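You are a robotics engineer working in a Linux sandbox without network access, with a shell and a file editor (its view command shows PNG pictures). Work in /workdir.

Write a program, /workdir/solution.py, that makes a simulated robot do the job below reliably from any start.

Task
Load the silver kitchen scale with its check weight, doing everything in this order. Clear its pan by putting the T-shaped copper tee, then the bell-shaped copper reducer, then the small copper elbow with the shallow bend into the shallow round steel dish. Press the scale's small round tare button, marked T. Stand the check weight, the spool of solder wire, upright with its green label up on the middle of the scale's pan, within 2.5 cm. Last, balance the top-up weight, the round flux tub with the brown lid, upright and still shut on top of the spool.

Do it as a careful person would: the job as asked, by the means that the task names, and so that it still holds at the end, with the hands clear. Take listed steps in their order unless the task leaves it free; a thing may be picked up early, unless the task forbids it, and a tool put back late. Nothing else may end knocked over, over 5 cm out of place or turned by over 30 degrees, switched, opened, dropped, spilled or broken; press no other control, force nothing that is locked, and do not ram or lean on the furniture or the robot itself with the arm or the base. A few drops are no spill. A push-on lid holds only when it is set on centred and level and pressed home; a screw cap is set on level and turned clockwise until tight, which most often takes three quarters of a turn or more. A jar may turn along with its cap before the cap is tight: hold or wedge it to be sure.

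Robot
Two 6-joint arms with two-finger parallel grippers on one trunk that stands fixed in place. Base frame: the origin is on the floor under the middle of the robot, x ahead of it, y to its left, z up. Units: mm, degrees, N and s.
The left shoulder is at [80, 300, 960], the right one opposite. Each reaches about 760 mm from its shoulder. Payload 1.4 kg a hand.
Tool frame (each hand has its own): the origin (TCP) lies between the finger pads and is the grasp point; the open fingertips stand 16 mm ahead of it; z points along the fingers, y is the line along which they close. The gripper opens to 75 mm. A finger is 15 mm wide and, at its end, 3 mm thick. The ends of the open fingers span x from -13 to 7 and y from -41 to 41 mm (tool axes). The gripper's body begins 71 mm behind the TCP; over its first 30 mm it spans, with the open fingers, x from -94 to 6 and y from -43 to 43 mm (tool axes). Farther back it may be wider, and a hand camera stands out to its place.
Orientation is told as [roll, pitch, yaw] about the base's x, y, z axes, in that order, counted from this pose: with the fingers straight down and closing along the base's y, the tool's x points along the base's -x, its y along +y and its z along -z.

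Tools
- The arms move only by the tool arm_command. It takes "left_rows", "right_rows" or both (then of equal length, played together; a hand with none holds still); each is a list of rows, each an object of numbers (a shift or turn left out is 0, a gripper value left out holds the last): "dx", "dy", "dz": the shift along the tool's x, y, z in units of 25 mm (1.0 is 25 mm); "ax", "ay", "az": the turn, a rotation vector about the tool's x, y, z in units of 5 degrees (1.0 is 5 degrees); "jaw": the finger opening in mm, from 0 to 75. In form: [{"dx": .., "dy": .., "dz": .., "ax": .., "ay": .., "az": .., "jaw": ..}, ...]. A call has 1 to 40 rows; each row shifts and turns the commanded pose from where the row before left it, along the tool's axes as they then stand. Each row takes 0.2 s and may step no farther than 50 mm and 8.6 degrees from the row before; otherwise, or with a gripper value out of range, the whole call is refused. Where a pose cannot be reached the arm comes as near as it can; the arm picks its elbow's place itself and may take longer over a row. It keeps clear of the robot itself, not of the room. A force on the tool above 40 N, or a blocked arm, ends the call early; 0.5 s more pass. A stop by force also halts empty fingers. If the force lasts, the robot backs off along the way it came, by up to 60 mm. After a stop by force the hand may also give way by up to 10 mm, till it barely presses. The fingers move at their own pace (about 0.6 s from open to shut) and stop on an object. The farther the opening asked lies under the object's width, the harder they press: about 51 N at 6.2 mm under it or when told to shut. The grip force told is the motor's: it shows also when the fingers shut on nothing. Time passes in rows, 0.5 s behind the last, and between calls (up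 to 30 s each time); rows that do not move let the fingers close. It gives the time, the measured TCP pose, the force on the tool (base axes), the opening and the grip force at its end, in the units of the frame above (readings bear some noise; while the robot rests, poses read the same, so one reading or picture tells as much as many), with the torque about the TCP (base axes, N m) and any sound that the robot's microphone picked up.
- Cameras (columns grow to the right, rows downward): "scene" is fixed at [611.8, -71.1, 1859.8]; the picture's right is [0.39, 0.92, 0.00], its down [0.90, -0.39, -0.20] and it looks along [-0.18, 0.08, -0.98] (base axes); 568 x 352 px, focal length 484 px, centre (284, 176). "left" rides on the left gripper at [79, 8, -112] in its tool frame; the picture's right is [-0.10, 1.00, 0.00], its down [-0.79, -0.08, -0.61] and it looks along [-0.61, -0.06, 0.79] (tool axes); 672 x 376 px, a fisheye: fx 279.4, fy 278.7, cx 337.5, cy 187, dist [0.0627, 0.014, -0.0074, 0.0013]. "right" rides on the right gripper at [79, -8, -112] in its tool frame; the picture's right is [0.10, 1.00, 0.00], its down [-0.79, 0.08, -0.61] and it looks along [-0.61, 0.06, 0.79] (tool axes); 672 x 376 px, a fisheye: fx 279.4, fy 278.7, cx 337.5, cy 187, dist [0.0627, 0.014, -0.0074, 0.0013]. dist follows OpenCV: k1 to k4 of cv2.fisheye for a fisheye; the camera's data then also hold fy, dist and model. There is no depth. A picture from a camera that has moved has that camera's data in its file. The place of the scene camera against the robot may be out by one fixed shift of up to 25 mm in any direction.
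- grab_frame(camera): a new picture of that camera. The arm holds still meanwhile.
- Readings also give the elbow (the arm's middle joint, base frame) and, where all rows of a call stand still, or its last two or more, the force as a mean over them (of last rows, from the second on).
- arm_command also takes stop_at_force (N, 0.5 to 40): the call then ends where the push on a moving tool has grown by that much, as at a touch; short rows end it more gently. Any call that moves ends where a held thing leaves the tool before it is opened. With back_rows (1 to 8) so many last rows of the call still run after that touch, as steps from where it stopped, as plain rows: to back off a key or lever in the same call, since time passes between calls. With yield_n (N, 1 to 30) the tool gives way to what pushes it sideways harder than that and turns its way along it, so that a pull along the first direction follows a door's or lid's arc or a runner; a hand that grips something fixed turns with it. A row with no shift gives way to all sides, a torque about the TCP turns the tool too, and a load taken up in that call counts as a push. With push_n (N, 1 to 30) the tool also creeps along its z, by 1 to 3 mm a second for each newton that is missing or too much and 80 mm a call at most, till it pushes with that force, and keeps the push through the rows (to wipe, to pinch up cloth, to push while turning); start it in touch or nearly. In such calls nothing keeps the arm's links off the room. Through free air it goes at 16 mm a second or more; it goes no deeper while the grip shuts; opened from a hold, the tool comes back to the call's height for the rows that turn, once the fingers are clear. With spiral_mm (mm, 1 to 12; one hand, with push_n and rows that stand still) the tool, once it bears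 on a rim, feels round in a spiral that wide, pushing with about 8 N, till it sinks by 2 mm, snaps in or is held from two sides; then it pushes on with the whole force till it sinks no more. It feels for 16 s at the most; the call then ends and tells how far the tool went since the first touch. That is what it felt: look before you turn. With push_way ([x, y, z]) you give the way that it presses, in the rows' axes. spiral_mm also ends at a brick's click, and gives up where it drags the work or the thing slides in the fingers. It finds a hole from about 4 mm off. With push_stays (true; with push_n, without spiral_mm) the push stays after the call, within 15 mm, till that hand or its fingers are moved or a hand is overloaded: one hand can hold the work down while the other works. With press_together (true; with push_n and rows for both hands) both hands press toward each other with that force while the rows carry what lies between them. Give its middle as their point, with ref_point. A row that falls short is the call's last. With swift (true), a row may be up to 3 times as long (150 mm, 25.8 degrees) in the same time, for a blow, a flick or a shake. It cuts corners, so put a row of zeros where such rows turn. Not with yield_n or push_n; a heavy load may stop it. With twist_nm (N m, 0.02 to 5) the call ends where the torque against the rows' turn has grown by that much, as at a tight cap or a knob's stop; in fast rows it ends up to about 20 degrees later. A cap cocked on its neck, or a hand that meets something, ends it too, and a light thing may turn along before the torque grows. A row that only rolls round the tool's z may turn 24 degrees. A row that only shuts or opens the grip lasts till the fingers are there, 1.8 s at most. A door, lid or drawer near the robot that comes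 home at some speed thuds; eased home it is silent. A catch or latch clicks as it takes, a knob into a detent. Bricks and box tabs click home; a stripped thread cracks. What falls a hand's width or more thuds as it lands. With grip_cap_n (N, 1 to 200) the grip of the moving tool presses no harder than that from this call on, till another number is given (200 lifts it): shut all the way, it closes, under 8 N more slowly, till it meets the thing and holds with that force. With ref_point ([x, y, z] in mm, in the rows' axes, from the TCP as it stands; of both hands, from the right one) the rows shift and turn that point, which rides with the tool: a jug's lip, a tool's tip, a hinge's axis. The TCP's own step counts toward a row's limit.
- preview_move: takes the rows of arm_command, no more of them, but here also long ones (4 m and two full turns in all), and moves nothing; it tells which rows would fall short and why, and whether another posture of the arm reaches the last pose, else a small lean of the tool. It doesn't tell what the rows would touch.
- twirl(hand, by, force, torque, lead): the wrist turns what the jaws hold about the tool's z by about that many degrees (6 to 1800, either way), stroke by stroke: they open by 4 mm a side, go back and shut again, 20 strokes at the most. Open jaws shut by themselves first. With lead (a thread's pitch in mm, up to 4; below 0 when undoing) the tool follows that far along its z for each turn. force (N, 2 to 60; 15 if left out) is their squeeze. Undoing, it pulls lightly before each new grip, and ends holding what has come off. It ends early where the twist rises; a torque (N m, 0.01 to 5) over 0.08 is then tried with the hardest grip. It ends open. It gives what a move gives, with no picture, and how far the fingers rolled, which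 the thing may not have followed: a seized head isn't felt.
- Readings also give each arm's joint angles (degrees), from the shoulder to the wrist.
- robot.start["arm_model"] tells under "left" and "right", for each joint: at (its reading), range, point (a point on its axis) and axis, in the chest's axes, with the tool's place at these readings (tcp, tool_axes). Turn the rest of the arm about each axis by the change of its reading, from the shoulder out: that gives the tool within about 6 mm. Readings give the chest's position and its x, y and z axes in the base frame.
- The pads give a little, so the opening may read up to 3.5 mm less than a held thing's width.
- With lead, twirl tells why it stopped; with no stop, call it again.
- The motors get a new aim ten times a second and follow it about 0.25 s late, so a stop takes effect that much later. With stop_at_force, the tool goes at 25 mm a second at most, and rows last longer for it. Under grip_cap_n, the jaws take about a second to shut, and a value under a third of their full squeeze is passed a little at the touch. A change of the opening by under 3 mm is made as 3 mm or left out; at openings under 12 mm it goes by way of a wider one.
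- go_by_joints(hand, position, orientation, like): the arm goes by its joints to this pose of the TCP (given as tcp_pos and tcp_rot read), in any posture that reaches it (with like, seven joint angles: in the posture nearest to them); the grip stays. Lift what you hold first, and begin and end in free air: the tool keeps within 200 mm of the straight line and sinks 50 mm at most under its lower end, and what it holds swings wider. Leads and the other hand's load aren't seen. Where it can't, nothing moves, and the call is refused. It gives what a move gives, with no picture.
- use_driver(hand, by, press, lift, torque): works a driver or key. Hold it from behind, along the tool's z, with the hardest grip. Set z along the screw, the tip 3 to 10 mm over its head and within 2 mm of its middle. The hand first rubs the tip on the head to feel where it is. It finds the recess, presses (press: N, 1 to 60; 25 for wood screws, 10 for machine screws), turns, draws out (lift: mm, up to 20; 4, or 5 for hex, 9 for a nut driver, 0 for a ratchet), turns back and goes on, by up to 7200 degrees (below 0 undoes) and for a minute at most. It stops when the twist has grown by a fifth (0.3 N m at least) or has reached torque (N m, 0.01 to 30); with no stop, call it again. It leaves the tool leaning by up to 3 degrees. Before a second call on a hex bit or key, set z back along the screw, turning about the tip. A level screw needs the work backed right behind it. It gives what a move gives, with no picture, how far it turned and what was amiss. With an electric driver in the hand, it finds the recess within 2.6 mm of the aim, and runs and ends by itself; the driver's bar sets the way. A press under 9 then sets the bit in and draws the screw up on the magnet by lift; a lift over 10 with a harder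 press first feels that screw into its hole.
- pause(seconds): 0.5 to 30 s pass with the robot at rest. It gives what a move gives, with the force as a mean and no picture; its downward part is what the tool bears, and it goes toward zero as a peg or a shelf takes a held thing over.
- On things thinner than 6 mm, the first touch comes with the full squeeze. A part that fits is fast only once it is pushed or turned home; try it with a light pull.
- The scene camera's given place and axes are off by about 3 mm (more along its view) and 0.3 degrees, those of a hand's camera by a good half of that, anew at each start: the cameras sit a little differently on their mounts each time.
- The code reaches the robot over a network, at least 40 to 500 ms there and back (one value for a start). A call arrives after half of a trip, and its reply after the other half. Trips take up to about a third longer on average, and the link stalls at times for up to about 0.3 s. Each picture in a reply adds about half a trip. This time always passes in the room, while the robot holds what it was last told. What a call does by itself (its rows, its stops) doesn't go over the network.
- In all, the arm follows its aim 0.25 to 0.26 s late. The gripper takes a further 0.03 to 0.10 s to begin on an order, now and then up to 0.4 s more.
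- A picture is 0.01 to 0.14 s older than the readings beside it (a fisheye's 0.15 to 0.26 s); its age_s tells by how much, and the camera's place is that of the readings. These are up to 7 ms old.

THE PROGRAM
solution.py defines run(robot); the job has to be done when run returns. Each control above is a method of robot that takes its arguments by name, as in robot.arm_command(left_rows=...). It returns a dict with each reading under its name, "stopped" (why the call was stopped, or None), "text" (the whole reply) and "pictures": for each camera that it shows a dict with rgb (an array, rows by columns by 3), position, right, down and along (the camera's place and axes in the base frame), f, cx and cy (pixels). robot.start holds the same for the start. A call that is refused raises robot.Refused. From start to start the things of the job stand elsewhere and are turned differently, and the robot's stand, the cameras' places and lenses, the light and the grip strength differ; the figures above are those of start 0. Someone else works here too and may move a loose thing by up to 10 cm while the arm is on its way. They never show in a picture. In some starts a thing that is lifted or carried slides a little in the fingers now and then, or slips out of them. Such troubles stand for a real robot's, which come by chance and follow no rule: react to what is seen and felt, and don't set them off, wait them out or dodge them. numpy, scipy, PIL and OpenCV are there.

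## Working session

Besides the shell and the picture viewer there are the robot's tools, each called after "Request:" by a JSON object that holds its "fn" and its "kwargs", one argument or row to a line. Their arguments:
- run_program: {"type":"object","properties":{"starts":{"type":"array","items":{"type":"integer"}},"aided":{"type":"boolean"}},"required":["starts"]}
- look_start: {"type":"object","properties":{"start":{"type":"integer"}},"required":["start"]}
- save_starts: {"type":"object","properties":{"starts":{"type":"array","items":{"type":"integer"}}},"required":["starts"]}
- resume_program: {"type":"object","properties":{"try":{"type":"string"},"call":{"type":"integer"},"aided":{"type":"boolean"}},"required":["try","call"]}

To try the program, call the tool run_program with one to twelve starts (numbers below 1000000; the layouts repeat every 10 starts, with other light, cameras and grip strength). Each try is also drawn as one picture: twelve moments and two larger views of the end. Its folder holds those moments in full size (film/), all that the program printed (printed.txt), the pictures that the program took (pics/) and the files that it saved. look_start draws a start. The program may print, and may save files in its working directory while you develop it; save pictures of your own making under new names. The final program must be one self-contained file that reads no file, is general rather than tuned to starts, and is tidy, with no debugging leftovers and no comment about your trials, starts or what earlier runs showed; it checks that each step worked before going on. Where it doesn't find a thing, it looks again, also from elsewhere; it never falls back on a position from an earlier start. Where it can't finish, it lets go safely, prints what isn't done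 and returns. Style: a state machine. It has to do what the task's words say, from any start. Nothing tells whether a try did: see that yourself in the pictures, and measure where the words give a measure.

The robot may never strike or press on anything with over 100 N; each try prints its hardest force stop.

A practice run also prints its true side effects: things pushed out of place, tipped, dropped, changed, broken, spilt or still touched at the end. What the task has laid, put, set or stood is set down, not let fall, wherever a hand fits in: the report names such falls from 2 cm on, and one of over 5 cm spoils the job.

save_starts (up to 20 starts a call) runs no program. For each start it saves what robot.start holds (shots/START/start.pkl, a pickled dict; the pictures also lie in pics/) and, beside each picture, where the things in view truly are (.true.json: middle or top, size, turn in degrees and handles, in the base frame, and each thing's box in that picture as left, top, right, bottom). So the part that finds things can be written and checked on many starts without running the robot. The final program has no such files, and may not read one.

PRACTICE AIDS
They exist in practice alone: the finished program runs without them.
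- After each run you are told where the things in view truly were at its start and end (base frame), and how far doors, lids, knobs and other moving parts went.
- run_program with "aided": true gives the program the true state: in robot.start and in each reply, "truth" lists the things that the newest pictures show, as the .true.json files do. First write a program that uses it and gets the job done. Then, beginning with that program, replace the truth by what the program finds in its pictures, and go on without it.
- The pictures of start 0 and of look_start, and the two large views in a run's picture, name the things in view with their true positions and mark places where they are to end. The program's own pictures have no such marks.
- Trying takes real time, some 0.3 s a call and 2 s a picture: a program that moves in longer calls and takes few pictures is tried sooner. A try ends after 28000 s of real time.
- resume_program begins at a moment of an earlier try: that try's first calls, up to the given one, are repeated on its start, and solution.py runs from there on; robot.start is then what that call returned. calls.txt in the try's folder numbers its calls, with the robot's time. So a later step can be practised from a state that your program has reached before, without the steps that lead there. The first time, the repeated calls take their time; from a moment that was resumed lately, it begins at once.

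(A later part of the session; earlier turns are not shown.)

```bash
cd /workdir && cat src/g_plan.py; cat tmp/brief.py
```

```text
# Planning grasps, places and ways

class Obstacles:
    """The things as solids: floors, which a hand or its load may come down to, and walls, which it must clear."""

    FAR = 40.0

    def __init__(self, things, level, stand=None):
        self.level, self.floors, self.walls = level, [], []
        for thing in things:
            reach = np.linalg.norm(thing.corners() - thing.middle(), axis=1).max() + self.FAR + 20
            bounds = thing, thing.middle(), reach
            if thing.name == "dish":
                self.floors.append((*bounds, [upright(0, DISH_BASE, DISH_FLOOR)]))
                self.walls.append((*bounds, [DishWall()]))
            else:
                (self.floors if thing.name in ("scale", stand) else self.walls).append((*bounds, thing.shapes))

    def gaps(self, poses, balls):
        """For each pose of a body made of balls, its least distance to a floor and to a wall."""
        points, gaps = poses.world(balls[:, :3]), []
        for solids, gap in ((self.floors, points[..., 2] - self.level), (self.walls, np.full(points.shape[:-1], 99.0))):
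            for thing, middle, reach, shapes in solids:
                near = (np.abs(points - middle) < reach).all(axis=-1) & (points[..., 2] < self.level + 150)
                own = thing.own(points[near])
                gap[near] = np.minimum(gap[near], np.min([shape.distance(own) for shape in shapes], axis=0))
            gaps.append(np.minimum((gap - balls[:, 3]).min(axis=-1), self.FAR))
        return gaps


def shortfall(value, wanted):
    return np.maximum(wanted - value, 0)


def reach_cost(arm, poses, lift):
    """What it costs that the arm is near its limits at these poses or just above them; endless beyond them."""
    near = poses[len(poses.p) // 2]
    spare = np.minimum(arm.spare(poses, near), arm.spare(poses.shifted(UP * lift), near))
    return np.where(spare < 4, np.inf, 0.004 * shortfall(spare, 35) ** 2)


def gap_cost(floor, wall, give=0):
    """What it costs to come this near to things, which may give way by some mm."""
    cost = 0.15 * shortfall(wall, 7) ** 2 + 0.5 * shortfall(floor, 0) ** 2
    return np.where((floor + give < -0.5) | (wall + give < 0.5), np.inf, cost)


def cheapest(cost, count):
    order = np.argsort(cost)[:count]
    return order[np.isfinite(cost[order])]


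# A way to take a thing: the spot between the fingers and the heading of their closing line in the thing's frame
# (None for a round thing), its width there, the point of the finger that comes to the spot, how far short of the
# spot that stays, how far the fingertips reach below it, and a cost.
Grip = namedtuple("Grip", "spot across width pad short depth cost")
TIP_PAD, FLAT_PAD, EDGE_PAD = vec(0, 0, 10), vec(-4, 0, 2), vec(-13, 0, 7)
GRIPS = {
    "tee": [Grip(vec(*spot, 0), across, width, TIP_PAD, 0, 9.8, cost) for spot, across, width, cost in (
        ((-2, 7), 90, 38, 0), ((19, 0), 90, 24, 1), ((-22, 0), 90, 17, 2), ((0, 0), 0, 58, 2), ((-2, 20), 0, 18, 2))],
    "elbow": [Grip(vec(*spot, 0), across, width, TIP_PAD, 0, 6.9, cost) for spot, across, width, cost in (
        ((-0.6, 1.5), 112.5, 21, 0), ((-11, 0), 90, 17, 0.7), ((7.6, 7.6), 135, 17, 0.7), ((-2.5, 6), 22.5, 40, 2))],
    "reducer": [Grip(vec(0, 0, 18), None, 43, FLAT_PAD, 0, 12, 0)],
    "spool": [Grip(vec(0, 0, 21), None, 58, FLAT_PAD, 0, 12, 0)],
    "tub": [Grip(vec(0, 0, 30), None, 74, EDGE_PAD, 3, 20, 0)],
}
Grasp = namedtuple("Grasp", "cost pose opening width held")


def grasps(arm, bench, thing, near, give):
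    """Ways for an arm to take a thing, the best first."""
    found = []
    obstacles = Obstacles(bench.but("tub") if thing.name == "tub" else bench.but(), bench["scale"].p[2])
    for grip in GRIPS[thing.name]:
        spot = thing.point(grip.spot)
        bearing, lying = arm.bearing(spot), abs(thing.R[2, 2]) < 0.5
        free = grip.across is None and not lying
        facing = heading(thing.R[:, 2]) if lying else heading(thing.R @ yawed(grip.across or 0)[:, 0]) + 90
        facing = bearing if free else bearing + wrap(facing - bearing, 180)
        skew, lean, tilt = grid(np.arange(-48, 49, 8) if free else np.arange(-20, 21, 5),
                                np.arange(34 if thing.name == "tub" else 10, 61, 3),
                                [0] if free else [0, -8, 8, -16, 16])
        axes = tool_axes(facing + skew, lean, tilt)
        for play in (7, 4, 2) if give else (10, 6):
            opening = min(grip.width + 2 * play, FULL_OPENING)
            poses = Pose(spot - axes @ grip.pad - grip.short * yawed(facing + skew)[..., 0], axes)
            tips = poses.world(fingers(opening, [FINGER[0, 0]]).reshape(-1, 3))[..., 2].min(axis=1)
            poses.p[:, 2] += spot[2] - grip.depth - tips
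            cost = (grip.cost + (0.02 if free else 0.06) * np.abs(skew) + 0.1 * np.abs(tilt)
                    + 0.03 * np.abs(lean - (42 if thing.name == "tub" else 30)) + 0.015 * shortfall(43, lean) ** 2
                    + 0.02 * shortfall(560, apart(spot, arm.linkage.base)) + reach_cost(arm, poses, 45))
            if near:
                cost += 0.05 * stride(near.twist_to(poses))
            best = cheapest(cost, 250)
            floor, wall = obstacles.gaps(poses[best], hand_balls(opening))
            cost = cost[best] + gap_cost(floor, wall, give)
            for k, total in zip(best[cheapest(cost, 40)], cost[cheapest(cost, 40)]):
                aligned = yawed(0 if free else skew[k])
                held = poses[k].inverse() @ Pose(spot + aligned @ (thing.p - spot), aligned @ thing.R)
                found.append(Grasp(total, poses[k], opening, grip.width, thing.at(held)))
    return sorted(found, key=lambda grasp: grasp.cost)


def spots_for(bench, name):
    """Where the anchor of a thing may come to, at the height of the support, and the name of that support."""
    if name == "spool":
        return bench["scale"].world(PAN_MIDDLE[None]), "scale"
    if name == "tub":
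        return bench["spool"].world(UP[None] * SPOOL_HEIGHT), "spool"
    offsets = np.column_stack(grid(np.arange(-48, 49, 6), np.arange(-48, 49, 6), [DISH_BASE]))
    return bench["dish"].p + offsets[np.hypot(*offsets[:, :2].T) < 48], "dish"


# The places in the dish (away from the arm, to its left) that leave room for what follows, and what a mm off costs.
PACKING = {"tee": (vec(0, 40, 0), 0.15), "reducer": (vec(28, -26, 0), 0.08), "elbow": (vec(-28, -15, 0), 0.01)}


def release_opening(width):
    return min(width + 8, FULL_OPENING)


Place = namedtuple("Place", "cost pose fall")


def placing(arm, bench, held, rest, width, near=None, limit=np.inf):
    """The best way, if one costs less than limit, to set a held thing down in about the attitude of rest.

    A fitting may be tipped a little, and is let go just above the dish's floor where the hand doesn't fit in.
    """
    spots, support = spots_for(bench, held.name)
    tips, rises = (vec(0, -10, 10, 20), [0, 12, 27]) if support == "dish" else (vec(0), [0])
    level, balls = rest.R @ held.R.T, hand_balls(release_opening(width), held)
    tipped = about(LEFT, -np.radians(tips)) @ yawed(90 - heading(level[:, 1])) @ level
    foot, lowest = ((tipped[:, 2] @ (points - held.anchor()).T).min(axis=1) for points in (held.skin(), balls[:, :3]))
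    index, skew, tip, rise = grid(np.arange(len(spots)), np.arange(-40, 41, 8), np.arange(len(tips)), rises)
    axes, fall = yawed(arm.bearing(spots[index]) + skew) @ tipped[tip], shortfall(lowest, foot)[tip] + rise
    poses = Pose(spots[index] - axes @ held.anchor() + np.outer(fall - foot[tip], UP), axes)
    cost = (0.02 * np.abs(skew) + (0.25 if held.name == "reducer" else 0.08) * np.abs(tips[tip])
            + 0.3 * fall + 0.4 * rise + 0.02 * shortfall(48, np.degrees(np.arccos(-axes[:, 2, 2]))) ** 2
            + reach_cost(arm, poses, 30 if support == "dish" else 15))
    if support == "dish":
        dish = bench["dish"].p
        cost += PACKING[held.name][1] * apart(spots[index], dish + yawed(arm.bearing(dish)) @ PACKING[held.name][0])
    if near:
        cost += 0.08 * stride(near.twist_to(poses))
    obstacles, best = Obstacles(bench.but(held.name), bench["scale"].p[2], support), None
    for batch in np.array_split(np.argsort(cost), len(cost) // 200 + 1):
        if cost[batch[0]] >= limit:
            break
        total = cost[batch] + gap_cost(*obstacles.gaps(poses[batch], balls))
        if total.min() < limit:
            limit, k = total.min(), batch[np.argmin(total)]
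            best = Place(limit, poses[k], fall[k])
    return best


def plan_transfer(arms, bench, thing, near=None, give=0):
    """The arm and the grasp with which a thing is best taken and set down at its goal.

    Where the fingers fit in nowhere, they may wedge themselves in between the thing and its neighbour.
    """
    limit, plan = np.inf, None
    for arm in arms:
        tried = []
        for grasp in grasps(arm, bench, thing, near, give):
            if len(tried) == 16 or grasp.cost >= limit:
                break
            if all(stride(grasp.pose.twist_to(other)) > 19 for other in tried):
                tried.append(grasp.pose)
                place = placing(arm, bench, grasp.held, thing, grasp.width, limit=limit - grasp.cost)
                if place:
                    limit, plan = grasp.cost + place.cost - 0.3, (arm, grasp)
    if not plan and give:
        raise Trouble(f"no way to bring the {thing.name} to its place")
    return plan or plan_transfer(arms, bench, thing, near, give=9)


def plan_touch(arms, bench, spots, costs):
    """The arm and the pose with which the shut fingertips best come to one of these spots, each with its cost."""
    plans = []
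    for arm in arms:
        index, skew, lean = grid(np.arange(len(spots)), np.arange(-30, 31, 10), np.arange(12, 56, 3))
        axes = tool_axes(arm.bearing(spots[index]) + skew, lean)
        poses = Pose(spots[index] - axes @ FINGERTIP, axes)
        wall = Obstacles(bench.but(), bench["scale"].p[2]).gaps(poses, hand_balls(0))[1]
        cost = costs[index] + 0.02 * np.abs(skew) + 0.05 * lean + reach_cost(arm, poses, 50) + gap_cost(0, wall)
        plans.append((cost.min(), arm, poses[np.argmin(cost)]))
    cost, arm, pose = min(plans, key=lambda plan: plan[0])
    if not np.isfinite(cost):
        raise Trouble("no room for the fingertips")
    return arm, pose


def route(arm, goal, balls, obstacles, margin):
    """Poses on the lowest way to the goal that keeps a margin: the straight line, lifted and drawn in as needed."""
    start = arm.pose
    twist = start.twist_to(goal)
    count = int(stride(twist) // 16) + 2
    line = start.moved(np.linspace(0, 1, count)[:, None] * twist)
    lift, pull = grid(np.arange(0, 131, 8), np.arange(0, 106, 15))
    step = np.hypot(lift - lift[:, None], pull - pull[:, None])
    step = np.where(step > 23, np.inf, 0.002 * step ** 2)
    layers = []
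    for k in range(count):
        offsets = np.outer(lift, UP) - np.outer(pull, yawed(arm.bearing(line.p[k]))[:, 0])
        poses = Pose(line.p[k] + offsets, np.tile(line.R[k], (len(lift), 1, 1)))
        gap = np.minimum(*obstacles.gaps(poses, balls))
        layers.append((poses, 0.012 * lift + 0.008 * pull + 0.1 * shortfall(gap, margin) ** 2
                       + 5 * shortfall(gap, 0) ** 2 + shortfall(arm.spare(poses, line[k]), 6) ** 2, gap))
    layers = layers[:1] * 5 + layers + layers[-1:] * 5
    total, sources = np.where(lift + pull == 0, 0, np.inf), []
    for _, cost, _ in layers[1:]:
        sources.append(np.argmin(total + step, axis=1))
        total = np.min(total + step, axis=1) + cost
    nodes = [0]
    for source in sources[::-1]:
        nodes.insert(0, source[nodes[0]])
    gaps = [gap[node] for (_, _, gap), node in zip(layers, nodes)]
    if min(gaps) < min(gaps[0], gaps[-1], 0) - 2:
        raise Trouble("the way is blocked")
    return [poses[node] for (poses, _, _), node in zip(layers, nodes)]
# brief.py RUNNUMBER: compact check of a run's logs
import sys,glob,re
for d in sorted(glob.glob(f'/workdir/runs/{sys.argv[1]}_*')):
    L=open(d+'/dbg.txt').read().split('\n'); out=[]; st=''
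    for l in L:
        w=l.split()
        if not w: continue
        if l[0]!=' ':
            st=w[0]+':'+(w[1] if len(w)>1 else '')
            if w[0] in('search','put_back','put_down','rise','Traceback'): out.append(st+'@'+w[-3])
            if w[0]=='take': out.append(w[1][:3]+w[2][0].upper())
        elif w[0]=='look' and int(w[2][1:])<30: out.append(f'[{st} look{w[1]} {w[2]}]')
        elif w[0]=='go':
            m=[float(x) for x in re.search(r'miss \[([^]]*)\]',l)[1].split()]
            if max(map(abs,m))>6.5: out.append(f'[{st} go{w[1]} miss {m}]')
        elif w[0]=='seek' and not st.startswith('survey'): out.append(f'[{st} seek {w[1]} {w[2]}]')
        elif w[0]=='!' : out.append(f'[{st} {l.strip()[2:90]}]')
        elif w[0]=='grip' and '(0,' in l: out.append(w[-2])
    print(d.split('/')[-1],' '.join(out))
```

Request:
{"fn": "run_program", "kwargs": {
  "starts": [440,441,442,443,444,445,446,447,448,449]
}}

```text
start 440: the program ran to its end; ended at 315 s after 118 calls; force stops 0; side effects: none; picture: runs/037_start440/film.png
truly, at the start (base frame, mm): copper tee middle [608.0, 67.0, 919.0], turned 90.0 degrees; steel parts dish middle [646.0, 214.0, 911.0], turned 170.0 degrees; copper reducer coupling middle [619.0, -33.0, 942.0], turned -18.0 degrees; shallow copper elbow middle [545.0, 75.0, 917.0], turned 90.0 degrees; kitchen scale tare button middle [474.0, -35.0, 909.0], slid to -0.0 (shut 0.0, open 2.0); solder wire spool middle [556.0, -214.0, 911.0], turned 90.0 degrees; kitchen scale pan top [578.0, 20.0, 908.0], turned -90.0 degrees; flux tub middle [460.0, 210.0, 908.0], turned 90.0 degrees; flux tub lid middle [460.0, 210.0, 924.0], turned 90.0 degrees; eighth bend of the thin copper strip middle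 [420.0, 541.0, 890.0], turned to -0.0 degrees (shut 0.0, open 70.0); seventh bend of the thin copper strip middle [457.0, 542.0, 890.0], turned to -0.0 degrees (shut 0.0, open 70.0); sixth bend of the thin copper strip middle [493.0, 542.0, 890.0], turned to -0.0 degrees (shut 0.0, open 70.0); fifth bend of the thin copper strip middle [529.0, 543.0, 890.0], turned to -0.0 degrees (shut 0.0, open 70.0); thin copper strip middle [565.0, 543.0, 890.0], turned 90.0 degrees; fourth bend of the thin copper strip middle [601.0, 544.0, 890.0], turned to -0.0 degrees (shut 0.0, open 70.0); kitchen scale middle [560.0, 20.0, 899.0], turned -90.0 degrees
truly, at the end (base frame, mm): copper tee middle [654.0, 246.0, 916.0], turned 116.0 degrees; steel parts dish middle [646.0, 214.0, 911.0], turned 170.0 degrees; copper reducer coupling middle [665.0, 192.0, 938.0], turned -20.0 degrees; shallow copper elbow middle [622.0, 204.0, 913.0], turned 39.0 degrees; kitchen scale tare button middle [474.0, -35.0, 909.0], slid to -0.0 (shut 0.0, open 2.0); solder wire spool middle [560.0, 13.0, 929.0], turned 115.0 degrees; kitchen scale pan top [578.0, 20.0, 908.0], turned -90.0 degrees; flux tub middle [589.0, 27.0, 968.0], turned 77.0 degrees; fifth bend of the thin copper strip middle [529.0, 543.0, 890.0], turned to -0.0 degrees (shut 0.0, open 70.0); thin copper strip middle [565.0, 543.0, 890.0], turned 90.0 degrees; fourth bend of the thin copper strip middle [601.0, 544.0, 890.0], turned to -0.0 degrees (shut 0.0, open 70.0); third bend of the thin copper strip middle [637.0, 544.0, 890.0], turned to -0.0 degrees (shut 0.0, open 70.0); first bend of the large copper sheet middle [628.0, 600.0, 890.0], turned to -0.0 degrees (shut 0.0, open 45.0); second bend of the thin copper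 strip middle [673.0, 545.0, 890.0], turned to -0.0 degrees (shut 0.0, open 70.0); second bend of the large copper sheet middle [628.0, 657.0, 890.0], turned to -0.0 degrees (shut 0.0, open 45.0)
truly, parts that move: kitchen scale tare button slides from 0 (shut) to 2 (open) mm: -0 at the start, -0 to 2 on the way, -0 at the end; eighth bend of the thin copper strip turns from 0 (shut) to 70 (open) degrees: -0 at the start, -0 to -0 on the way, -0 at the end; seventh bend of the thin copper strip turns from 0 (shut) to 70 (open) degrees: -0 at the start, -0 to -0 on the way, -0 at the end; sixth bend of the thin copper strip turns from 0 (shut) to 70 (open) degrees: -0 at the start, -0 to -0 on the way, -0 at the end; fifth bend of the thin copper strip turns from 0 (shut) to 70 (open) degrees: -0 at the start, -0 to -0 on the way, -0 at the end; fourth bend of the thin copper strip turns from 0 (shut) to 70 (open) degrees: -0 at the start, -0 to -0 on the way, -0 at the end; third bend of the thin copper strip turns from 0 (shut) to 70 (open) degrees: -0 at the start, -0 to -0 on the way, -0 at the end; second bend of the thin copper strip turns from 0 (shut) to 70 (open) degrees: -0 at the start, -0 to -0 on the way, -0 at the end
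The job is done.

start 441: the program ran to its end; ended at 321 s after 122 calls; force stops 0; side effects: none; picture: runs/037_start441/film.png
truly, at the start (base frame, mm): copper tee middle [558.0, 117.0, 919.0], turned 90.0 degrees; steel parts dish middle [589.0, 258.0, 911.0], turned 81.0 degrees; copper reducer coupling middle [472.0, 39.0, 942.0], turned 70.0 degrees; shallow copper elbow middle [495.0, 125.0, 917.0], turned 90.0 degrees; kitchen scale tare button middle [424.0, 15.0, 909.0], slid to -0.0 (shut 0.0, open 2.0); solder wire spool middle [490.0, -142.0, 911.0], turned 90.0 degrees; kitchen scale pan top [528.0, 70.0, 908.0], turned -90.0 degrees; flux tub middle [410.0, 260.0, 908.0], turned 90.0 degrees; flux tub lid middle [410.0, 260.0, 924.0], turned 90.0 degrees; kitchen scale middle [510.0, 70.0, 899.0], turned -90.0 degrees; tape measure middle [660.0, -130.0, 923.0], turned 120.0 degrees; eighth bend of the thin copper strip middle [370.0, 591.0, 890.0], turned to -0.0 degrees (shut 0.0, open 70.0); seventh bend of the thin copper strip middle [407.0, 592.0, 890.0], turned to -0.0 degrees (shut 0.0, open 70.0); sixth bend of the thin copper strip middle [443.0, 592.0, 890.0], turned to -0.0 degrees (shut 0.0, open 70.0); fifth bend of the thin copper strip middle [479.0, 593.0, 890.0], turned to -0.0 degrees (shut 0.0, open 70.0); thin copper strip middle [515.0, 593.0, 890.0], turned 90.0 degrees
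truly, at the end (base frame, mm): copper tee middle [599.0, 293.0, 915.0], turned 113.0 degrees; steel parts dish middle [589.0, 258.0, 911.0], turned 81.0 degrees; copper reducer coupling middle [608.0, 232.0, 938.0], turned 82.0 degrees; shallow copper elbow middle [562.0, 246.0, 913.0], turned 59.0 degrees; kitchen scale tare button middle [424.0, 15.0, 909.0], slid to -0.0 (shut 0.0, open 2.0); solder wire spool middle [517.0, 56.0, 929.0], turned 140.0 degrees; kitchen scale pan top [528.0, 70.0, 908.0], turned -90.0 degrees; flux tub middle [535.0, 80.0, 968.0], turned 70.0 degrees; flux tub lid middle [535.0, 80.0, 984.0], turned 70.0 degrees
truly, parts that move: kitchen scale tare button slides from 0 (shut) to 2 (open) mm: -0 at the start, -0 to 2 on the way, -0 at the end; eighth bend of the thin copper strip turns from 0 (shut) to 70 (open) degrees: -0 at the start, -0 to -0 on the way, -0 at the end; seventh bend of the thin copper strip turns from 0 (shut) to 70 (open) degrees: -0 at the start, -0 to -0 on the way, -0 at the end; sixth bend of the thin copper strip turns from 0 (shut) to 70 (open) degrees: -0 at the start, -0 to -0 on the way, -0 at the end; fifth bend of the thin copper strip turns from 0 (shut) to 70 (open) degrees: -0 at the start, -0 to -0 on the way, -0 at the end; fourth bend of the thin copper strip turns from 0 (shut) to 70 (open) degrees: -0 at the start, -0 to -0 on the way, -0 at the end; third bend of the thin copper strip turns from 0 (shut) to 70 (open) degrees: -0 at the start, -0 to -0 on the way, -0 at the end; first bend of the thin copper strip turns from 0 (shut) to 70 (open) degrees: -0 at the start, -0 to -0 on the way, -0 at the end
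Found the reducer in a new pose.
The job is done.

start 442: the program ran to its end; ended at 283 s after 118 calls; force stops 0; side effects: none; picture: runs/037_start442/film.png
truly, at the start (base frame, mm): copper tee middle [558.0, 67.0, 919.0], turned 90.0 degrees; steel parts dish middle [544.0, 206.0, 911.0], turned 174.0 degrees; copper reducer coupling middle [467.0, -2.0, 942.0], turned 96.0 degrees; shallow copper elbow middle [495.0, 75.0, 917.0], turned 90.0 degrees; kitchen scale tare button middle [424.0, -35.0, 909.0], slid to -0.0 (shut 0.0, open 2.0); solder wire spool middle [520.0, -207.0, 911.0], turned 90.0 degrees; kitchen scale pan top [528.0, 20.0, 908.0], turned -90.0 degrees; flux tub middle [410.0, 210.0, 908.0], turned 90.0 degrees; flux tub lid middle [410.0, 210.0, 924.0], turned 90.0 degrees; eighth bend of the thin copper strip middle [370.0, 541.0, 890.0], turned to -0.0 degrees (shut 0.0, open 70.0); seventh bend of the thin copper strip middle [407.0, 542.0, 890.0], turned to -0.0 degrees (shut 0.0, open 70.0); sixth bend of the thin copper strip middle [443.0, 542.0, 890.0], turned to -0.0 degrees (shut 0.0, open 70.0); fifth bend of the thin copper strip middle [479.0, 543.0, 890.0], turned to -0.0 degrees (shut 0.0, open 70.0); thin copper strip middle [515.0, 543.0, 890.0], turned 90.0 degrees; fourth bend of the thin copper strip middle [551.0, 544.0, 890.0], turned to -0.0 degrees (shut 0.0, open 70.0); kitchen scale middle [510.0, 20.0, 899.0], turned -90.0 degrees
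truly, at the end (base frame, mm): copper tee middle [566.0, 222.0, 915.0], turned 73.0 degrees; steel parts dish middle [544.0, 206.0, 911.0], turned 174.0 degrees; copper reducer coupling middle [531.0, 179.0, 938.0], turned 157.0 degrees; shallow copper elbow middle [520.0, 225.0, 913.0], turned 32.0 degrees; kitchen scale tare button middle [424.0, -35.0, 909.0], slid to -0.0 (shut 0.0, open 2.0); solder wire spool middle [513.0, 11.0, 929.0], turned 122.0 degrees; kitchen scale pan top [528.0, 20.0, 908.0], turned -90.0 degrees; flux tub middle [546.0, 22.0, 968.0], turned 75.0 degrees
truly, parts that move: kitchen scale tare button slides from 0 (shut) to 2 (open) mm: -0 at the start, -0 to 2 on the way, -0 at the end; eighth bend of the thin copper strip turns from 0 (shut) to 70 (open) degrees: -0 at the start, -0 to -0 on the way, -0 at the end; seventh bend of the thin copper strip turns from 0 (shut) to 70 (open) degrees: -0 at the start, -0 to -0 on the way, -0 at the end; sixth bend of the thin copper strip turns from 0 (shut) to 70 (open) degrees: -0 at the start, -0 to -0 on the way, -0 at the end; fifth bend of the thin copper strip turns from 0 (shut) to 70 (open) degrees: -0 at the start, -0 to -0 on the way, -0 at the end; fourth bend of the thin copper strip turns from 0 (shut) to 70 (open) degrees: -0 at the start, -0 to -0 on the way, -0 at the end; third bend of the thin copper strip turns from 0 (shut) to 70 (open) degrees: -0 at the start, -0 to -0 on the way, -0 at the end; second bend of the thin copper strip turns from 0 (shut) to 70 (open) degrees: -0 at the start, -0 to -0 on the way, -0 at the end
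The job is done.

start 443: the program ran to its end; ended at 282 s after 121 calls; force stops 0; side effects: none; picture: runs/037_start443/film.png
truly, at the start (base frame, mm): copper tee middle [558.0, 117.0, 919.0], turned 90.0 degrees; steel parts dish middle [654.0, 261.0, 911.0], turned -108.0 degrees; copper reducer coupling middle [493.0, 49.0, 942.0], turned 173.0 degrees; shallow copper elbow middle [495.0, 125.0, 917.0], turned 90.0 degrees; kitchen scale tare button middle [424.0, 15.0, 909.0], slid to -0.0 (shut 0.0, open 2.0); solder wire spool middle [447.0, -133.0, 911.0], turned 90.0 degrees; kitchen scale pan top [528.0, 70.0, 908.0], turned -90.0 degrees; flux tub middle [410.0, 260.0, 908.0], turned 90.0 degrees; flux tub lid middle [410.0, 260.0, 924.0], turned 90.0 degrees; kitchen scale middle [510.0, 70.0, 899.0], turned -90.0 degrees; tape measure middle [660.0, -130.0, 923.0], turned 120.0 degrees; eighth bend of the thin copper strip middle [370.0, 591.0, 890.0], turned to -0.0 degrees (shut 0.0, open 70.0); seventh bend of the thin copper strip middle [407.0, 592.0, 890.0], turned to -0.0 degrees (shut 0.0, open 70.0); sixth bend of the thin copper strip middle [443.0, 592.0, 890.0], turned to -0.0 degrees (shut 0.0, open 70.0); fifth bend of the thin copper strip middle [479.0, 593.0, 890.0], turned to -0.0 degrees (shut 0.0, open 70.0); thin copper strip middle [515.0, 593.0, 890.0], turned 90.0 degrees
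truly, at the end (base frame, mm): copper tee middle [666.0, 291.0, 915.0], turned 97.0 degrees; steel parts dish middle [654.0, 261.0, 911.0], turned -107.0 degrees; copper reducer coupling middle [661.0, 237.0, 938.0], turned -162.0 degrees; shallow copper elbow middle [622.0, 265.0, 913.0], turned 65.0 degrees; kitchen scale tare button middle [424.0, 15.0, 909.0], slid to -0.0 (shut 0.0, open 2.0); solder wire spool middle [512.0, 60.0, 929.0], turned 123.0 degrees; kitchen scale pan top [528.0, 70.0, 908.0], turned -90.0 degrees; flux tub middle [525.0, 87.0, 968.0], turned 72.0 degrees; flux tub lid middle [525.0, 87.0, 984.0], turned 72.0 degrees; kitchen scale middle [510.0, 70.0, 899.0], turned -90.0 degrees
truly, parts that move: kitchen scale tare button slides from 0 (shut) to 2 (open) mm: -0 at the start, -0 to 2 on the way, -0 at the end; eighth bend of the thin copper strip turns from 0 (shut) to 70 (open) degrees: -0 at the start, -0 to -0 on the way, -0 at the end; seventh bend of the thin copper strip turns from 0 (shut) to 70 (open) degrees: -0 at the start, -0 to -0 on the way, -0 at the end; sixth bend of the thin copper strip turns from 0 (shut) to 70 (open) degrees: -0 at the start, -0 to -0 on the way, -0 at the end; fifth bend of the thin copper strip turns from 0 (shut) to 70 (open) degrees: -0 at the start, -0 to -0 on the way, -0 at the end; fourth bend of the thin copper strip turns from 0 (shut) to 70 (open) degrees: -0 at the start, -0 to -0 on the way, -0 at the end; third bend of the thin copper strip turns from 0 (shut) to 70 (open) degrees: -0 at the start, -0 to -0 on the way, -0 at the end; first bend of the thin copper strip turns from 0 (shut) to 70 (open) degrees: -0 at the start, -0 to -0 on the way, -0 at the end
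The job is done.

start 444: the program ran to its end; ended at 294 s after 128 calls; force stops 0; side effects: none; picture: runs/037_start444/film.png
truly, at the start (base frame, mm): copper tee middle [558.0, 67.0, 919.0], turned 90.0 degrees; steel parts dish middle [562.0, 217.0, 911.0], turned -113.0 degrees; copper reducer coupling middle [500.0, -4.0, 942.0], turned 32.0 degrees; shallow copper elbow middle [495.0, 75.0, 917.0], turned 90.0 degrees; kitchen scale tare button middle [424.0, -35.0, 909.0], slid to -0.0 (shut 0.0, open 2.0); solder wire spool middle [467.0, -161.0, 911.0], turned 90.0 degrees; kitchen scale pan top [528.0, 20.0, 908.0], turned -90.0 degrees; flux tub middle [410.0, 210.0, 908.0], turned 90.0 degrees; flux tub lid middle [410.0, 210.0, 924.0], turned 90.0 degrees; eighth bend of the thin copper strip middle [370.0, 541.0, 890.0], turned to -0.0 degrees (shut 0.0, open 70.0); seventh bend of the thin copper strip middle [407.0, 542.0, 890.0], turned to -0.0 degrees (shut 0.0, open 70.0); sixth bend of the thin copper strip middle [443.0, 542.0, 890.0], turned to -0.0 degrees (shut 0.0, open 70.0); fifth bend of the thin copper strip middle [479.0, 543.0, 890.0], turned to -0.0 degrees (shut 0.0, open 70.0); thin copper strip middle [515.0, 543.0, 890.0], turned 90.0 degrees; fourth bend of the thin copper strip middle [551.0, 544.0, 890.0], turned to -0.0 degrees (shut 0.0, open 70.0); kitchen scale middle [510.0, 20.0, 899.0], turned -90.0 degrees
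truly, at the end (base frame, mm): copper tee middle [578.0, 240.0, 915.0], turned 85.0 degrees; steel parts dish middle [562.0, 217.0, 911.0], turned -113.0 degrees; copper reducer coupling middle [574.0, 187.0, 938.0], turned 21.0 degrees; shallow copper elbow middle [535.0, 207.0, 913.0], turned 79.0 degrees; kitchen scale tare button middle [424.0, -35.0, 909.0], slid to -0.0 (shut 0.0, open 2.0); solder wire spool middle [514.0, 13.0, 929.0], turned 122.0 degrees; kitchen scale pan top [528.0, 20.0, 908.0], turned -90.0 degrees; flux tub middle [543.0, 27.0, 968.0], turned 64.0 degrees
truly, parts that move: kitchen scale tare button slides from 0 (shut) to 2 (open) mm: -0 at the start, -0 to 2 on the way, -0 at the end; eighth bend of the thin copper strip turns from 0 (shut) to 70 (open) degrees: -0 at the start, -0 to -0 on the way, -0 at the end; seventh bend of the thin copper strip turns from 0 (shut) to 70 (open) degrees: -0 at the start, -0 to -0 on the way, -0 at the end; sixth bend of the thin copper strip turns from 0 (shut) to 70 (open) degrees: -0 at the start, -0 to -0 on the way, -0 at the end; fifth bend of the thin copper strip turns from 0 (shut) to 70 (open) degrees: -0 at the start, -0 to -0 on the way, -0 at the end; fourth bend of the thin copper strip turns from 0 (shut) to 70 (open) degrees: -0 at the start, -0 to -0 on the way, -0 at the end; third bend of the thin copper strip turns from 0 (shut) to 70 (open) degrees: -0 at the start, -0 to -0 on the way, -0 at the end; second bend of the thin copper strip turns from 0 (shut) to 70 (open) degrees: -0 at the start, -0 to -0 on the way, -0 at the end
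Trouble in lift (tub): stopped in row 8 (left hand): the held thing left the tool
The job is done.

start 445: the program ran to its end; ended at 282 s after 119 calls; force stops 0; side effects: none; picture: runs/037_start445/film.png
truly, at the start (base frame, mm): copper tee middle [558.0, 67.0, 919.0], turned 90.0 degrees; steel parts dish middle [634.0, 220.0, 911.0], turned -103.0 degrees; copper reducer coupling middle [545.0, -4.0, 942.0], turned -142.0 degrees; shallow copper elbow middle [495.0, 75.0, 917.0], turned 90.0 degrees; kitchen scale tare button middle [424.0, -35.0, 909.0], slid to -0.0 (shut 0.0, open 2.0); solder wire spool middle [445.0, -201.0, 911.0], turned 90.0 degrees; kitchen scale pan top [528.0, 20.0, 908.0], turned -90.0 degrees; flux tub middle [410.0, 210.0, 908.0], turned 90.0 degrees; flux tub lid middle [410.0, 210.0, 924.0], turned 90.0 degrees; eighth bend of the thin copper strip middle [370.0, 541.0, 890.0], turned to -0.0 degrees (shut 0.0, open 70.0); seventh bend of the thin copper strip middle [407.0, 542.0, 890.0], turned to -0.0 degrees (shut 0.0, open 70.0); sixth bend of the thin copper strip middle [443.0, 542.0, 890.0], turned to -0.0 degrees (shut 0.0, open 70.0); fifth bend of the thin copper strip middle [479.0, 543.0, 890.0], turned to -0.0 degrees (shut 0.0, open 70.0); thin copper strip middle [515.0, 543.0, 890.0], turned 90.0 degrees; fourth bend of the thin copper strip middle [551.0, 544.0, 890.0], turned to -0.0 degrees (shut 0.0, open 70.0); kitchen scale middle [510.0, 20.0, 899.0], turned -90.0 degrees
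truly, at the end (base frame, mm): copper tee middle [658.0, 242.0, 915.0], turned 84.0 degrees; steel parts dish middle [635.0, 219.0, 911.0], turned -103.0 degrees; copper reducer coupling middle [650.0, 187.0, 938.0], turned -122.0 degrees; shallow copper elbow middle [607.0, 214.0, 913.0], turned 53.0 degrees; kitchen scale tare button middle [424.0, -35.0, 909.0], slid to -0.0 (shut 0.0, open 2.0); solder wire spool middle [512.0, 12.0, 929.0], turned 120.0 degrees; kitchen scale pan top [528.0, 20.0, 908.0], turned -90.0 degrees; flux tub middle [544.0, 27.0, 968.0], turned 77.0 degrees; fourth bend of the thin copper strip middle [551.0, 544.0, 890.0], turned to -0.0 degrees (shut 0.0, open 70.0); third bend of the thin copper strip middle [587.0, 544.0, 890.0], turned to -0.0 degrees (shut 0.0, open 70.0); second bend of the thin copper strip middle [623.0, 545.0, 890.0], turned to -0.0 degrees (shut 0.0, open 70.0)
truly, parts that move: kitchen scale tare button slides from 0 (shut) to 2 (open) mm: -0 at the start, -0 to 2 on the way, -0 at the end; eighth bend of the thin copper strip turns from 0 (shut) to 70 (open) degrees: -0 at the start, -0 to -0 on the way, -0 at the end; seventh bend of the thin copper strip turns from 0 (shut) to 70 (open) degrees: -0 at the start, -0 to -0 on the way, -0 at the end; sixth bend of the thin copper strip turns from 0 (shut) to 70 (open) degrees: -0 at the start, -0 to -0 on the way, -0 at the end; fifth bend of the thin copper strip turns from 0 (shut) to 70 (open) degrees: -0 at the start, -0 to -0 on the way, -0 at the end; fourth bend of the thin copper strip turns from 0 (shut) to 70 (open) degrees: -0 at the start, -0 to -0 on the way, -0 at the end; third bend of the thin copper strip turns from 0 (shut) to 70 (open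) degrees: -0 at the start, -0 to -0 on the way, -0 at the end; second bend of the thin copper strip turns from 0 (shut) to 70 (open) degrees: -0 at the start, -0 to -0 on the way, -0 at the end
The job is done.

start 446: the program ran to its end; ended at 297 s after 120 calls; force stops 0; side effects: none; picture: runs/037_start446/film.png
truly, at the start (base frame, mm): copper tee middle [608.0, 17.0, 919.0], turned 90.0 degrees; steel parts dish middle [664.0, 170.0, 911.0], turned -123.0 degrees; copper reducer coupling middle [509.0, -55.0, 942.0], turned 103.0 degrees; shallow copper elbow middle [545.0, 25.0, 917.0], turned 90.0 degrees; kitchen scale tare button middle [474.0, -85.0, 909.0], slid to -0.0 (shut 0.0, open 2.0); solder wire spool middle [461.0, -267.0, 911.0], turned 90.0 degrees; kitchen scale pan top [578.0, -30.0, 908.0], turned -90.0 degrees; flux tub middle [460.0, 160.0, 908.0], turned 90.0 degrees; flux tub lid middle [460.0, 160.0, 924.0], turned 90.0 degrees; eighth bend of the thin copper strip middle [420.0, 491.0, 890.0], turned to -0.0 degrees (shut 0.0, open 70.0); seventh bend of the thin copper strip middle [457.0, 492.0, 890.0], turned to -0.0 degrees (shut 0.0, open 70.0); sixth bend of the thin copper strip middle [493.0, 492.0, 890.0], turned to -0.0 degrees (shut 0.0, open 70.0); fifth bend of the thin copper strip middle [529.0, 493.0, 890.0], turned to -0.0 degrees (shut 0.0, open 70.0); thin copper strip middle [565.0, 493.0, 890.0], turned 90.0 degrees; fourth bend of the thin copper strip middle [601.0, 494.0, 890.0], turned to -0.0 degrees (shut 0.0, open 70.0); kitchen scale middle [560.0, -30.0, 899.0], turned -90.0 degrees
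truly, at the end (base frame, mm): copper tee middle [687.0, 195.0, 915.0], turned 98.0 degrees; steel parts dish middle [664.0, 170.0, 911.0], turned -123.0 degrees; copper reducer coupling middle [674.0, 140.0, 938.0], turned 114.0 degrees; shallow copper elbow middle [639.0, 170.0, 913.0], turned 52.0 degrees; kitchen scale tare button middle [474.0, -85.0, 909.0], slid to -0.0 (shut 0.0, open 2.0); solder wire spool middle [566.0, -31.0, 929.0], turned 114.0 degrees; kitchen scale pan top [578.0, -30.0, 908.0], turned -90.0 degrees; flux tub middle [601.0, -17.0, 968.0], turned 71.0 degrees; first bend of the large copper sheet middle [628.0, 550.0, 890.0], turned to -0.0 degrees (shut 0.0, open 45.0); second bend of the large copper sheet middle [628.0, 607.0, 890.0], turned to -0.0 degrees (shut 0.0, open 45.0)
truly, parts that move: kitchen scale tare button slides from 0 (shut) to 2 (open) mm: -0 at the start, -0 to 2 on the way, -0 at the end; eighth bend of the thin copper strip turns from 0 (shut) to 70 (open) degrees: -0 at the start, -0 to -0 on the way, -0 at the end; seventh bend of the thin copper strip turns from 0 (shut) to 70 (open) degrees: -0 at the start, -0 to -0 on the way, -0 at the end; sixth bend of the thin copper strip turns from 0 (shut) to 70 (open) degrees: -0 at the start, -0 to -0 on the way, -0 at the end; fifth bend of the thin copper strip turns from 0 (shut) to 70 (open) degrees: -0 at the start, -0 to -0 on the way, -0 at the end; fourth bend of the thin copper strip turns from 0 (shut) to 70 (open) degrees: -0 at the start, -0 to -0 on the way, -0 at the end; third bend of the thin copper strip turns from 0 (shut) to 70 (open) degrees: -0 at the start, -0 to -0 on the way, -0 at the end; second bend of the thin copper strip turns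 from 0 (shut) to 70 (open) degrees: -0 at the start, -0 to -0 on the way, -0 at the end
Found the reducer in a new pose.
The job is done.

start 447: the program ran to its end; ended at 272 s after 115 calls; force stops 0; side effects: none; picture: runs/037_start447/film.png
truly, at the start (base frame, mm): copper tee middle [508.0, 17.0, 919.0], turned 90.0 degrees; steel parts dish middle [588.0, 169.0, 911.0], turned -18.0 degrees; copper reducer coupling middle [441.0, -59.0, 942.0], turned 24.0 degrees; shallow copper elbow middle [445.0, 25.0, 917.0], turned 90.0 degrees; kitchen scale tare button middle [374.0, -85.0, 909.0], slid to -0.0 (shut 0.0, open 2.0); solder wire spool middle [461.0, -259.0, 911.0], turned 90.0 degrees; kitchen scale pan top [478.0, -30.0, 908.0], turned -90.0 degrees; flux tub middle [360.0, 160.0, 908.0], turned 90.0 degrees; eighth bend of the thin copper strip middle [320.0, 491.0, 890.0], turned to -0.0 degrees (shut 0.0, open 70.0); seventh bend of the thin copper strip middle [357.0, 492.0, 890.0], turned to -0.0 degrees (shut 0.0, open 70.0); sixth bend of the thin copper strip middle [393.0, 492.0, 890.0], turned to -0.0 degrees (shut 0.0, open 70.0); fifth bend of the thin copper strip middle [429.0, 493.0, 890.0], turned to -0.0 degrees (shut 0.0, open 70.0); thin copper strip middle [465.0, 493.0, 890.0], turned 90.0 degrees; tape measure middle [610.0, -230.0, 923.0], turned 120.0 degrees; fourth bend of the thin copper strip middle [501.0, 494.0, 890.0], turned to -0.0 degrees (shut 0.0, open 70.0); first bend of the large copper sheet middle [528.0, 550.0, 890.0], turned to -0.0 degrees (shut 0.0, open 45.0)
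truly, at the end (base frame, mm): copper tee middle [607.0, 191.0, 915.0], turned 81.0 degrees; steel parts dish middle [588.0, 169.0, 911.0], turned -18.0 degrees; copper reducer coupling middle [577.0, 143.0, 938.0], turned 50.0 degrees; shallow copper elbow middle [559.0, 183.0, 913.0], turned 47.0 degrees; kitchen scale tare button middle [374.0, -85.0, 909.0], slid to -0.0 (shut 0.0, open 2.0); solder wire spool middle [465.0, -36.0, 929.0], turned 118.0 degrees; kitchen scale pan top [478.0, -30.0, 908.0], turned -90.0 degrees; flux tub middle [493.0, -21.0, 968.0], turned 80.0 degrees; eighth bend of the thin copper strip middle [320.0, 491.0, 890.0], turned to -0.0 degrees (shut 0.0, open 70.0); seventh bend of the thin copper strip middle [357.0, 492.0, 890.0], turned to -0.0 degrees (shut 0.0, open 70.0); sixth bend of the thin copper strip middle [393.0, 492.0, 890.0], turned to -0.0 degrees (shut 0.0, open 70.0); fifth bend of the thin copper strip middle [429.0, 493.0, 890.0], turned to -0.0 degrees (shut 0.0, open 70.0); first bend of the large copper sheet middle [528.0, 550.0, 890.0], turned to -0.0 degrees (shut 0.0, open 45.0); second bend of the large copper sheet middle [528.0, 607.0, 890.0], turned to -0.0 degrees (shut 0.0, open 45.0); tape measure middle [610.0, -230.0, 923.0], turned 120.0 degrees
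truly, parts that move: kitchen scale tare button slides from 0 (shut) to 2 (open) mm: -0 at the start, -0 to 2 on the way, -0 at the end; eighth bend of the thin copper strip turns from 0 (shut) to 70 (open) degrees: -0 at the start, -0 to -0 on the way, -0 at the end; seventh bend of the thin copper strip turns from 0 (shut) to 70 (open) degrees: -0 at the start, -0 to -0 on the way, -0 at the end; sixth bend of the thin copper strip turns from 0 (shut) to 70 (open) degrees: -0 at the start, -0 to -0 on the way, -0 at the end; fifth bend of the thin copper strip turns from 0 (shut) to 70 (open) degrees: -0 at the start, -0 to -0 on the way, -0 at the end; fourth bend of the thin copper strip turns from 0 (shut) to 70 (open) degrees: -0 at the start, -0 to -0 on the way, -0 at the end; first bend of the large copper sheet turns from 0 (shut) to 45 (open) degrees: -0 at the start, -0 to -0 on the way, -0 at the end; first bend of the thin copper strip turns from 0 (shut) to 70 (open) degrees: -0 at the start, -0 to -0 on the way, -0 at the end
The job is done.

start 448: the program ran to its end; ended at 270 s after 116 calls; force stops 0; side effects: none; picture: runs/037_start448/film.png
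truly, at the start (base frame, mm): copper tee middle [558.0, 17.0, 919.0], turned 90.0 degrees; steel parts dish middle [655.0, 181.0, 911.0], turned 10.0 degrees; copper reducer coupling middle [477.0, -60.0, 942.0], turned 177.0 degrees; shallow copper elbow middle [495.0, 25.0, 917.0], turned 90.0 degrees; kitchen scale tare button middle [424.0, -85.0, 909.0], slid to -0.0 (shut 0.0, open 2.0); solder wire spool middle [506.0, -228.0, 911.0], turned 90.0 degrees; kitchen scale pan top [528.0, -30.0, 908.0], turned -90.0 degrees; flux tub middle [410.0, 160.0, 908.0], turned 90.0 degrees; flux tub lid middle [410.0, 160.0, 924.0], turned 90.0 degrees; eighth bend of the thin copper strip middle [370.0, 491.0, 890.0], turned to -0.0 degrees (shut 0.0, open 70.0); seventh bend of the thin copper strip middle [407.0, 492.0, 890.0], turned to -0.0 degrees (shut 0.0, open 70.0); sixth bend of the thin copper strip middle [443.0, 492.0, 890.0], turned to -0.0 degrees (shut 0.0, open 70.0); fifth bend of the thin copper strip middle [479.0, 493.0, 890.0], turned to -0.0 degrees (shut 0.0, open 70.0); thin copper strip middle [515.0, 493.0, 890.0], turned 90.0 degrees; fourth bend of the thin copper strip middle [551.0, 494.0, 890.0], turned to -0.0 degrees (shut 0.0, open 70.0); kitchen scale middle [510.0, -30.0, 899.0], turned -90.0 degrees
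truly, at the end (base frame, mm): copper tee middle [672.0, 205.0, 915.0], turned 96.0 degrees; steel parts dish middle [655.0, 181.0, 911.0], turned 10.0 degrees; copper reducer coupling middle [657.0, 151.0, 938.0], turned -162.0 degrees; shallow copper elbow middle [624.0, 181.0, 913.0], turned 70.0 degrees; kitchen scale tare button middle [424.0, -85.0, 909.0], slid to -0.0 (shut 0.0, open 2.0); solder wire spool middle [511.0, -34.0, 929.0], turned 112.0 degrees; kitchen scale pan top [528.0, -30.0, 908.0], turned -90.0 degrees; flux tub middle [543.0, -22.0, 968.0], turned 77.0 degrees; eighth bend of the thin copper strip middle [370.0, 491.0, 890.0], turned to -0.0 degrees (shut 0.0, open 70.0); seventh bend of the thin copper strip middle [407.0, 492.0, 890.0], turned to -0.0 degrees (shut 0.0, open 70.0); sixth bend of the thin copper strip middle [443.0, 492.0, 890.0], turned to -0.0 degrees (shut 0.0, open 70.0); fifth bend of the thin copper strip middle [479.0, 493.0, 890.0], turned to -0.0 degrees (shut 0.0, open 70.0); thin copper strip middle [515.0, 493.0, 890.0], turned 90.0 degrees; fourth bend of the thin copper strip middle [551.0, 494.0, 890.0], turned to -0.0 degrees (shut 0.0, open 70.0); third bend of the thin copper strip middle [587.0, 494.0, 890.0], turned to -0.0 degrees (shut 0.0, open 70.0); first bend of the large copper sheet middle [578.0, 550.0, 890.0], turned to -0.0 degrees (shut 0.0, open 45.0)
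truly, parts that move: kitchen scale tare button slides from 0 (shut) to 2 (open) mm: -0 at the start, -0 to 2 on the way, -0 at the end; eighth bend of the thin copper strip turns from 0 (shut) to 70 (open) degrees: -0 at the start, -0 to -0 on the way, -0 at the end; seventh bend of the thin copper strip turns from 0 (shut) to 70 (open) degrees: -0 at the start, -0 to -0 on the way, -0 at the end; sixth bend of the thin copper strip turns from 0 (shut) to 70 (open) degrees: -0 at the start, -0 to -0 on the way, -0 at the end; fifth bend of the thin copper strip turns from 0 (shut) to 70 (open) degrees: -0 at the start, -0 to -0 on the way, -0 at the end; fourth bend of the thin copper strip turns from 0 (shut) to 70 (open) degrees: -0 at the start, -0 to -0 on the way, -0 at the end; third bend of the thin copper strip turns from 0 (shut) to 70 (open) degrees: -0 at the start, -0 to -0 on the way, -0 at the end; first bend of the thin copper strip turns from 0 (shut) to 70 (open) degrees: -0 at the start, -0 to -0 on the way, -0 at the end
The job is done.

start 449: the program ran to its end; ended at 264 s after 116 calls; force stops 0; side effects: none; picture: runs/037_start449/film.png
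truly, at the start (base frame, mm): copper tee middle [558.0, 67.0, 919.0], turned 90.0 degrees; steel parts dish middle [563.0, 235.0, 911.0], turned 67.0 degrees; copper reducer coupling middle [460.0, -34.0, 942.0], turned 44.0 degrees; shallow copper elbow middle [495.0, 75.0, 917.0], turned 90.0 degrees; kitchen scale tare button middle [424.0, -35.0, 909.0], slid to -0.0 (shut 0.0, open 2.0); solder wire spool middle [434.0, -247.0, 911.0], turned 90.0 degrees; kitchen scale pan top [528.0, 20.0, 908.0], turned -90.0 degrees; flux tub middle [410.0, 210.0, 908.0], turned 90.0 degrees; flux tub lid middle [410.0, 210.0, 924.0], turned 90.0 degrees; eighth bend of the thin copper strip middle [370.0, 541.0, 890.0], turned to -0.0 degrees (shut 0.0, open 70.0); seventh bend of the thin copper strip middle [407.0, 542.0, 890.0], turned to -0.0 degrees (shut 0.0, open 70.0); sixth bend of the thin copper strip middle [443.0, 542.0, 890.0], turned to -0.0 degrees (shut 0.0, open 70.0); fifth bend of the thin copper strip middle [479.0, 543.0, 890.0], turned to -0.0 degrees (shut 0.0, open 70.0); thin copper strip middle [515.0, 543.0, 890.0], turned 90.0 degrees; kitchen scale middle [510.0, 20.0, 899.0], turned -90.0 degrees; fourth bend of the thin copper strip middle [551.0, 544.0, 890.0], turned to -0.0 degrees (shut 0.0, open 70.0)
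truly, at the end (base frame, mm): copper tee middle [571.0, 268.0, 915.0], turned 96.0 degrees; steel parts dish middle [563.0, 235.0, 911.0], turned 67.0 degrees; copper reducer coupling middle [584.0, 213.0, 938.0], turned 58.0 degrees; shallow copper elbow middle [540.0, 227.0, 913.0], turned 37.0 degrees; kitchen scale tare button middle [424.0, -35.0, 909.0], slid to -0.0 (shut 0.0, open 2.0); solder wire spool middle [516.0, 13.0, 929.0], turned 125.0 degrees; kitchen scale pan top [528.0, 20.0, 908.0], turned -90.0 degrees; flux tub middle [542.0, 30.0, 968.0], turned 77.0 degrees
truly, parts that move: kitchen scale tare button slides from 0 (shut) to 2 (open) mm: -0 at the start, -0 to 2 on the way, -0 at the end; eighth bend of the thin copper strip turns from 0 (shut) to 70 (open) degrees: -0 at the start, -0 to -0 on the way, -0 at the end; seventh bend of the thin copper strip turns from 0 (shut) to 70 (open) degrees: -0 at the start, -0 to -0 on the way, -0 at the end; sixth bend of the thin copper strip turns from 0 (shut) to 70 (open) degrees: -0 at the start, -0 to -0 on the way, -0 at the end; fifth bend of the thin copper strip turns from 0 (shut) to 70 (open) degrees: -0 at the start, -0 to -0 on the way, -0 at the end; fourth bend of the thin copper strip turns from 0 (shut) to 70 (open) degrees: -0 at the start, -0 to -0 on the way, -0 at the end; third bend of the thin copper strip turns from 0 (shut) to 70 (open) degrees: -0 at the start, -0 to -0 on the way, -0 at the end; first bend of the thin copper strip turns from 0 (shut) to 70 (open) degrees: -0 at the start, -0 to -0 on the way, -0 at the end
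The job is done.
```

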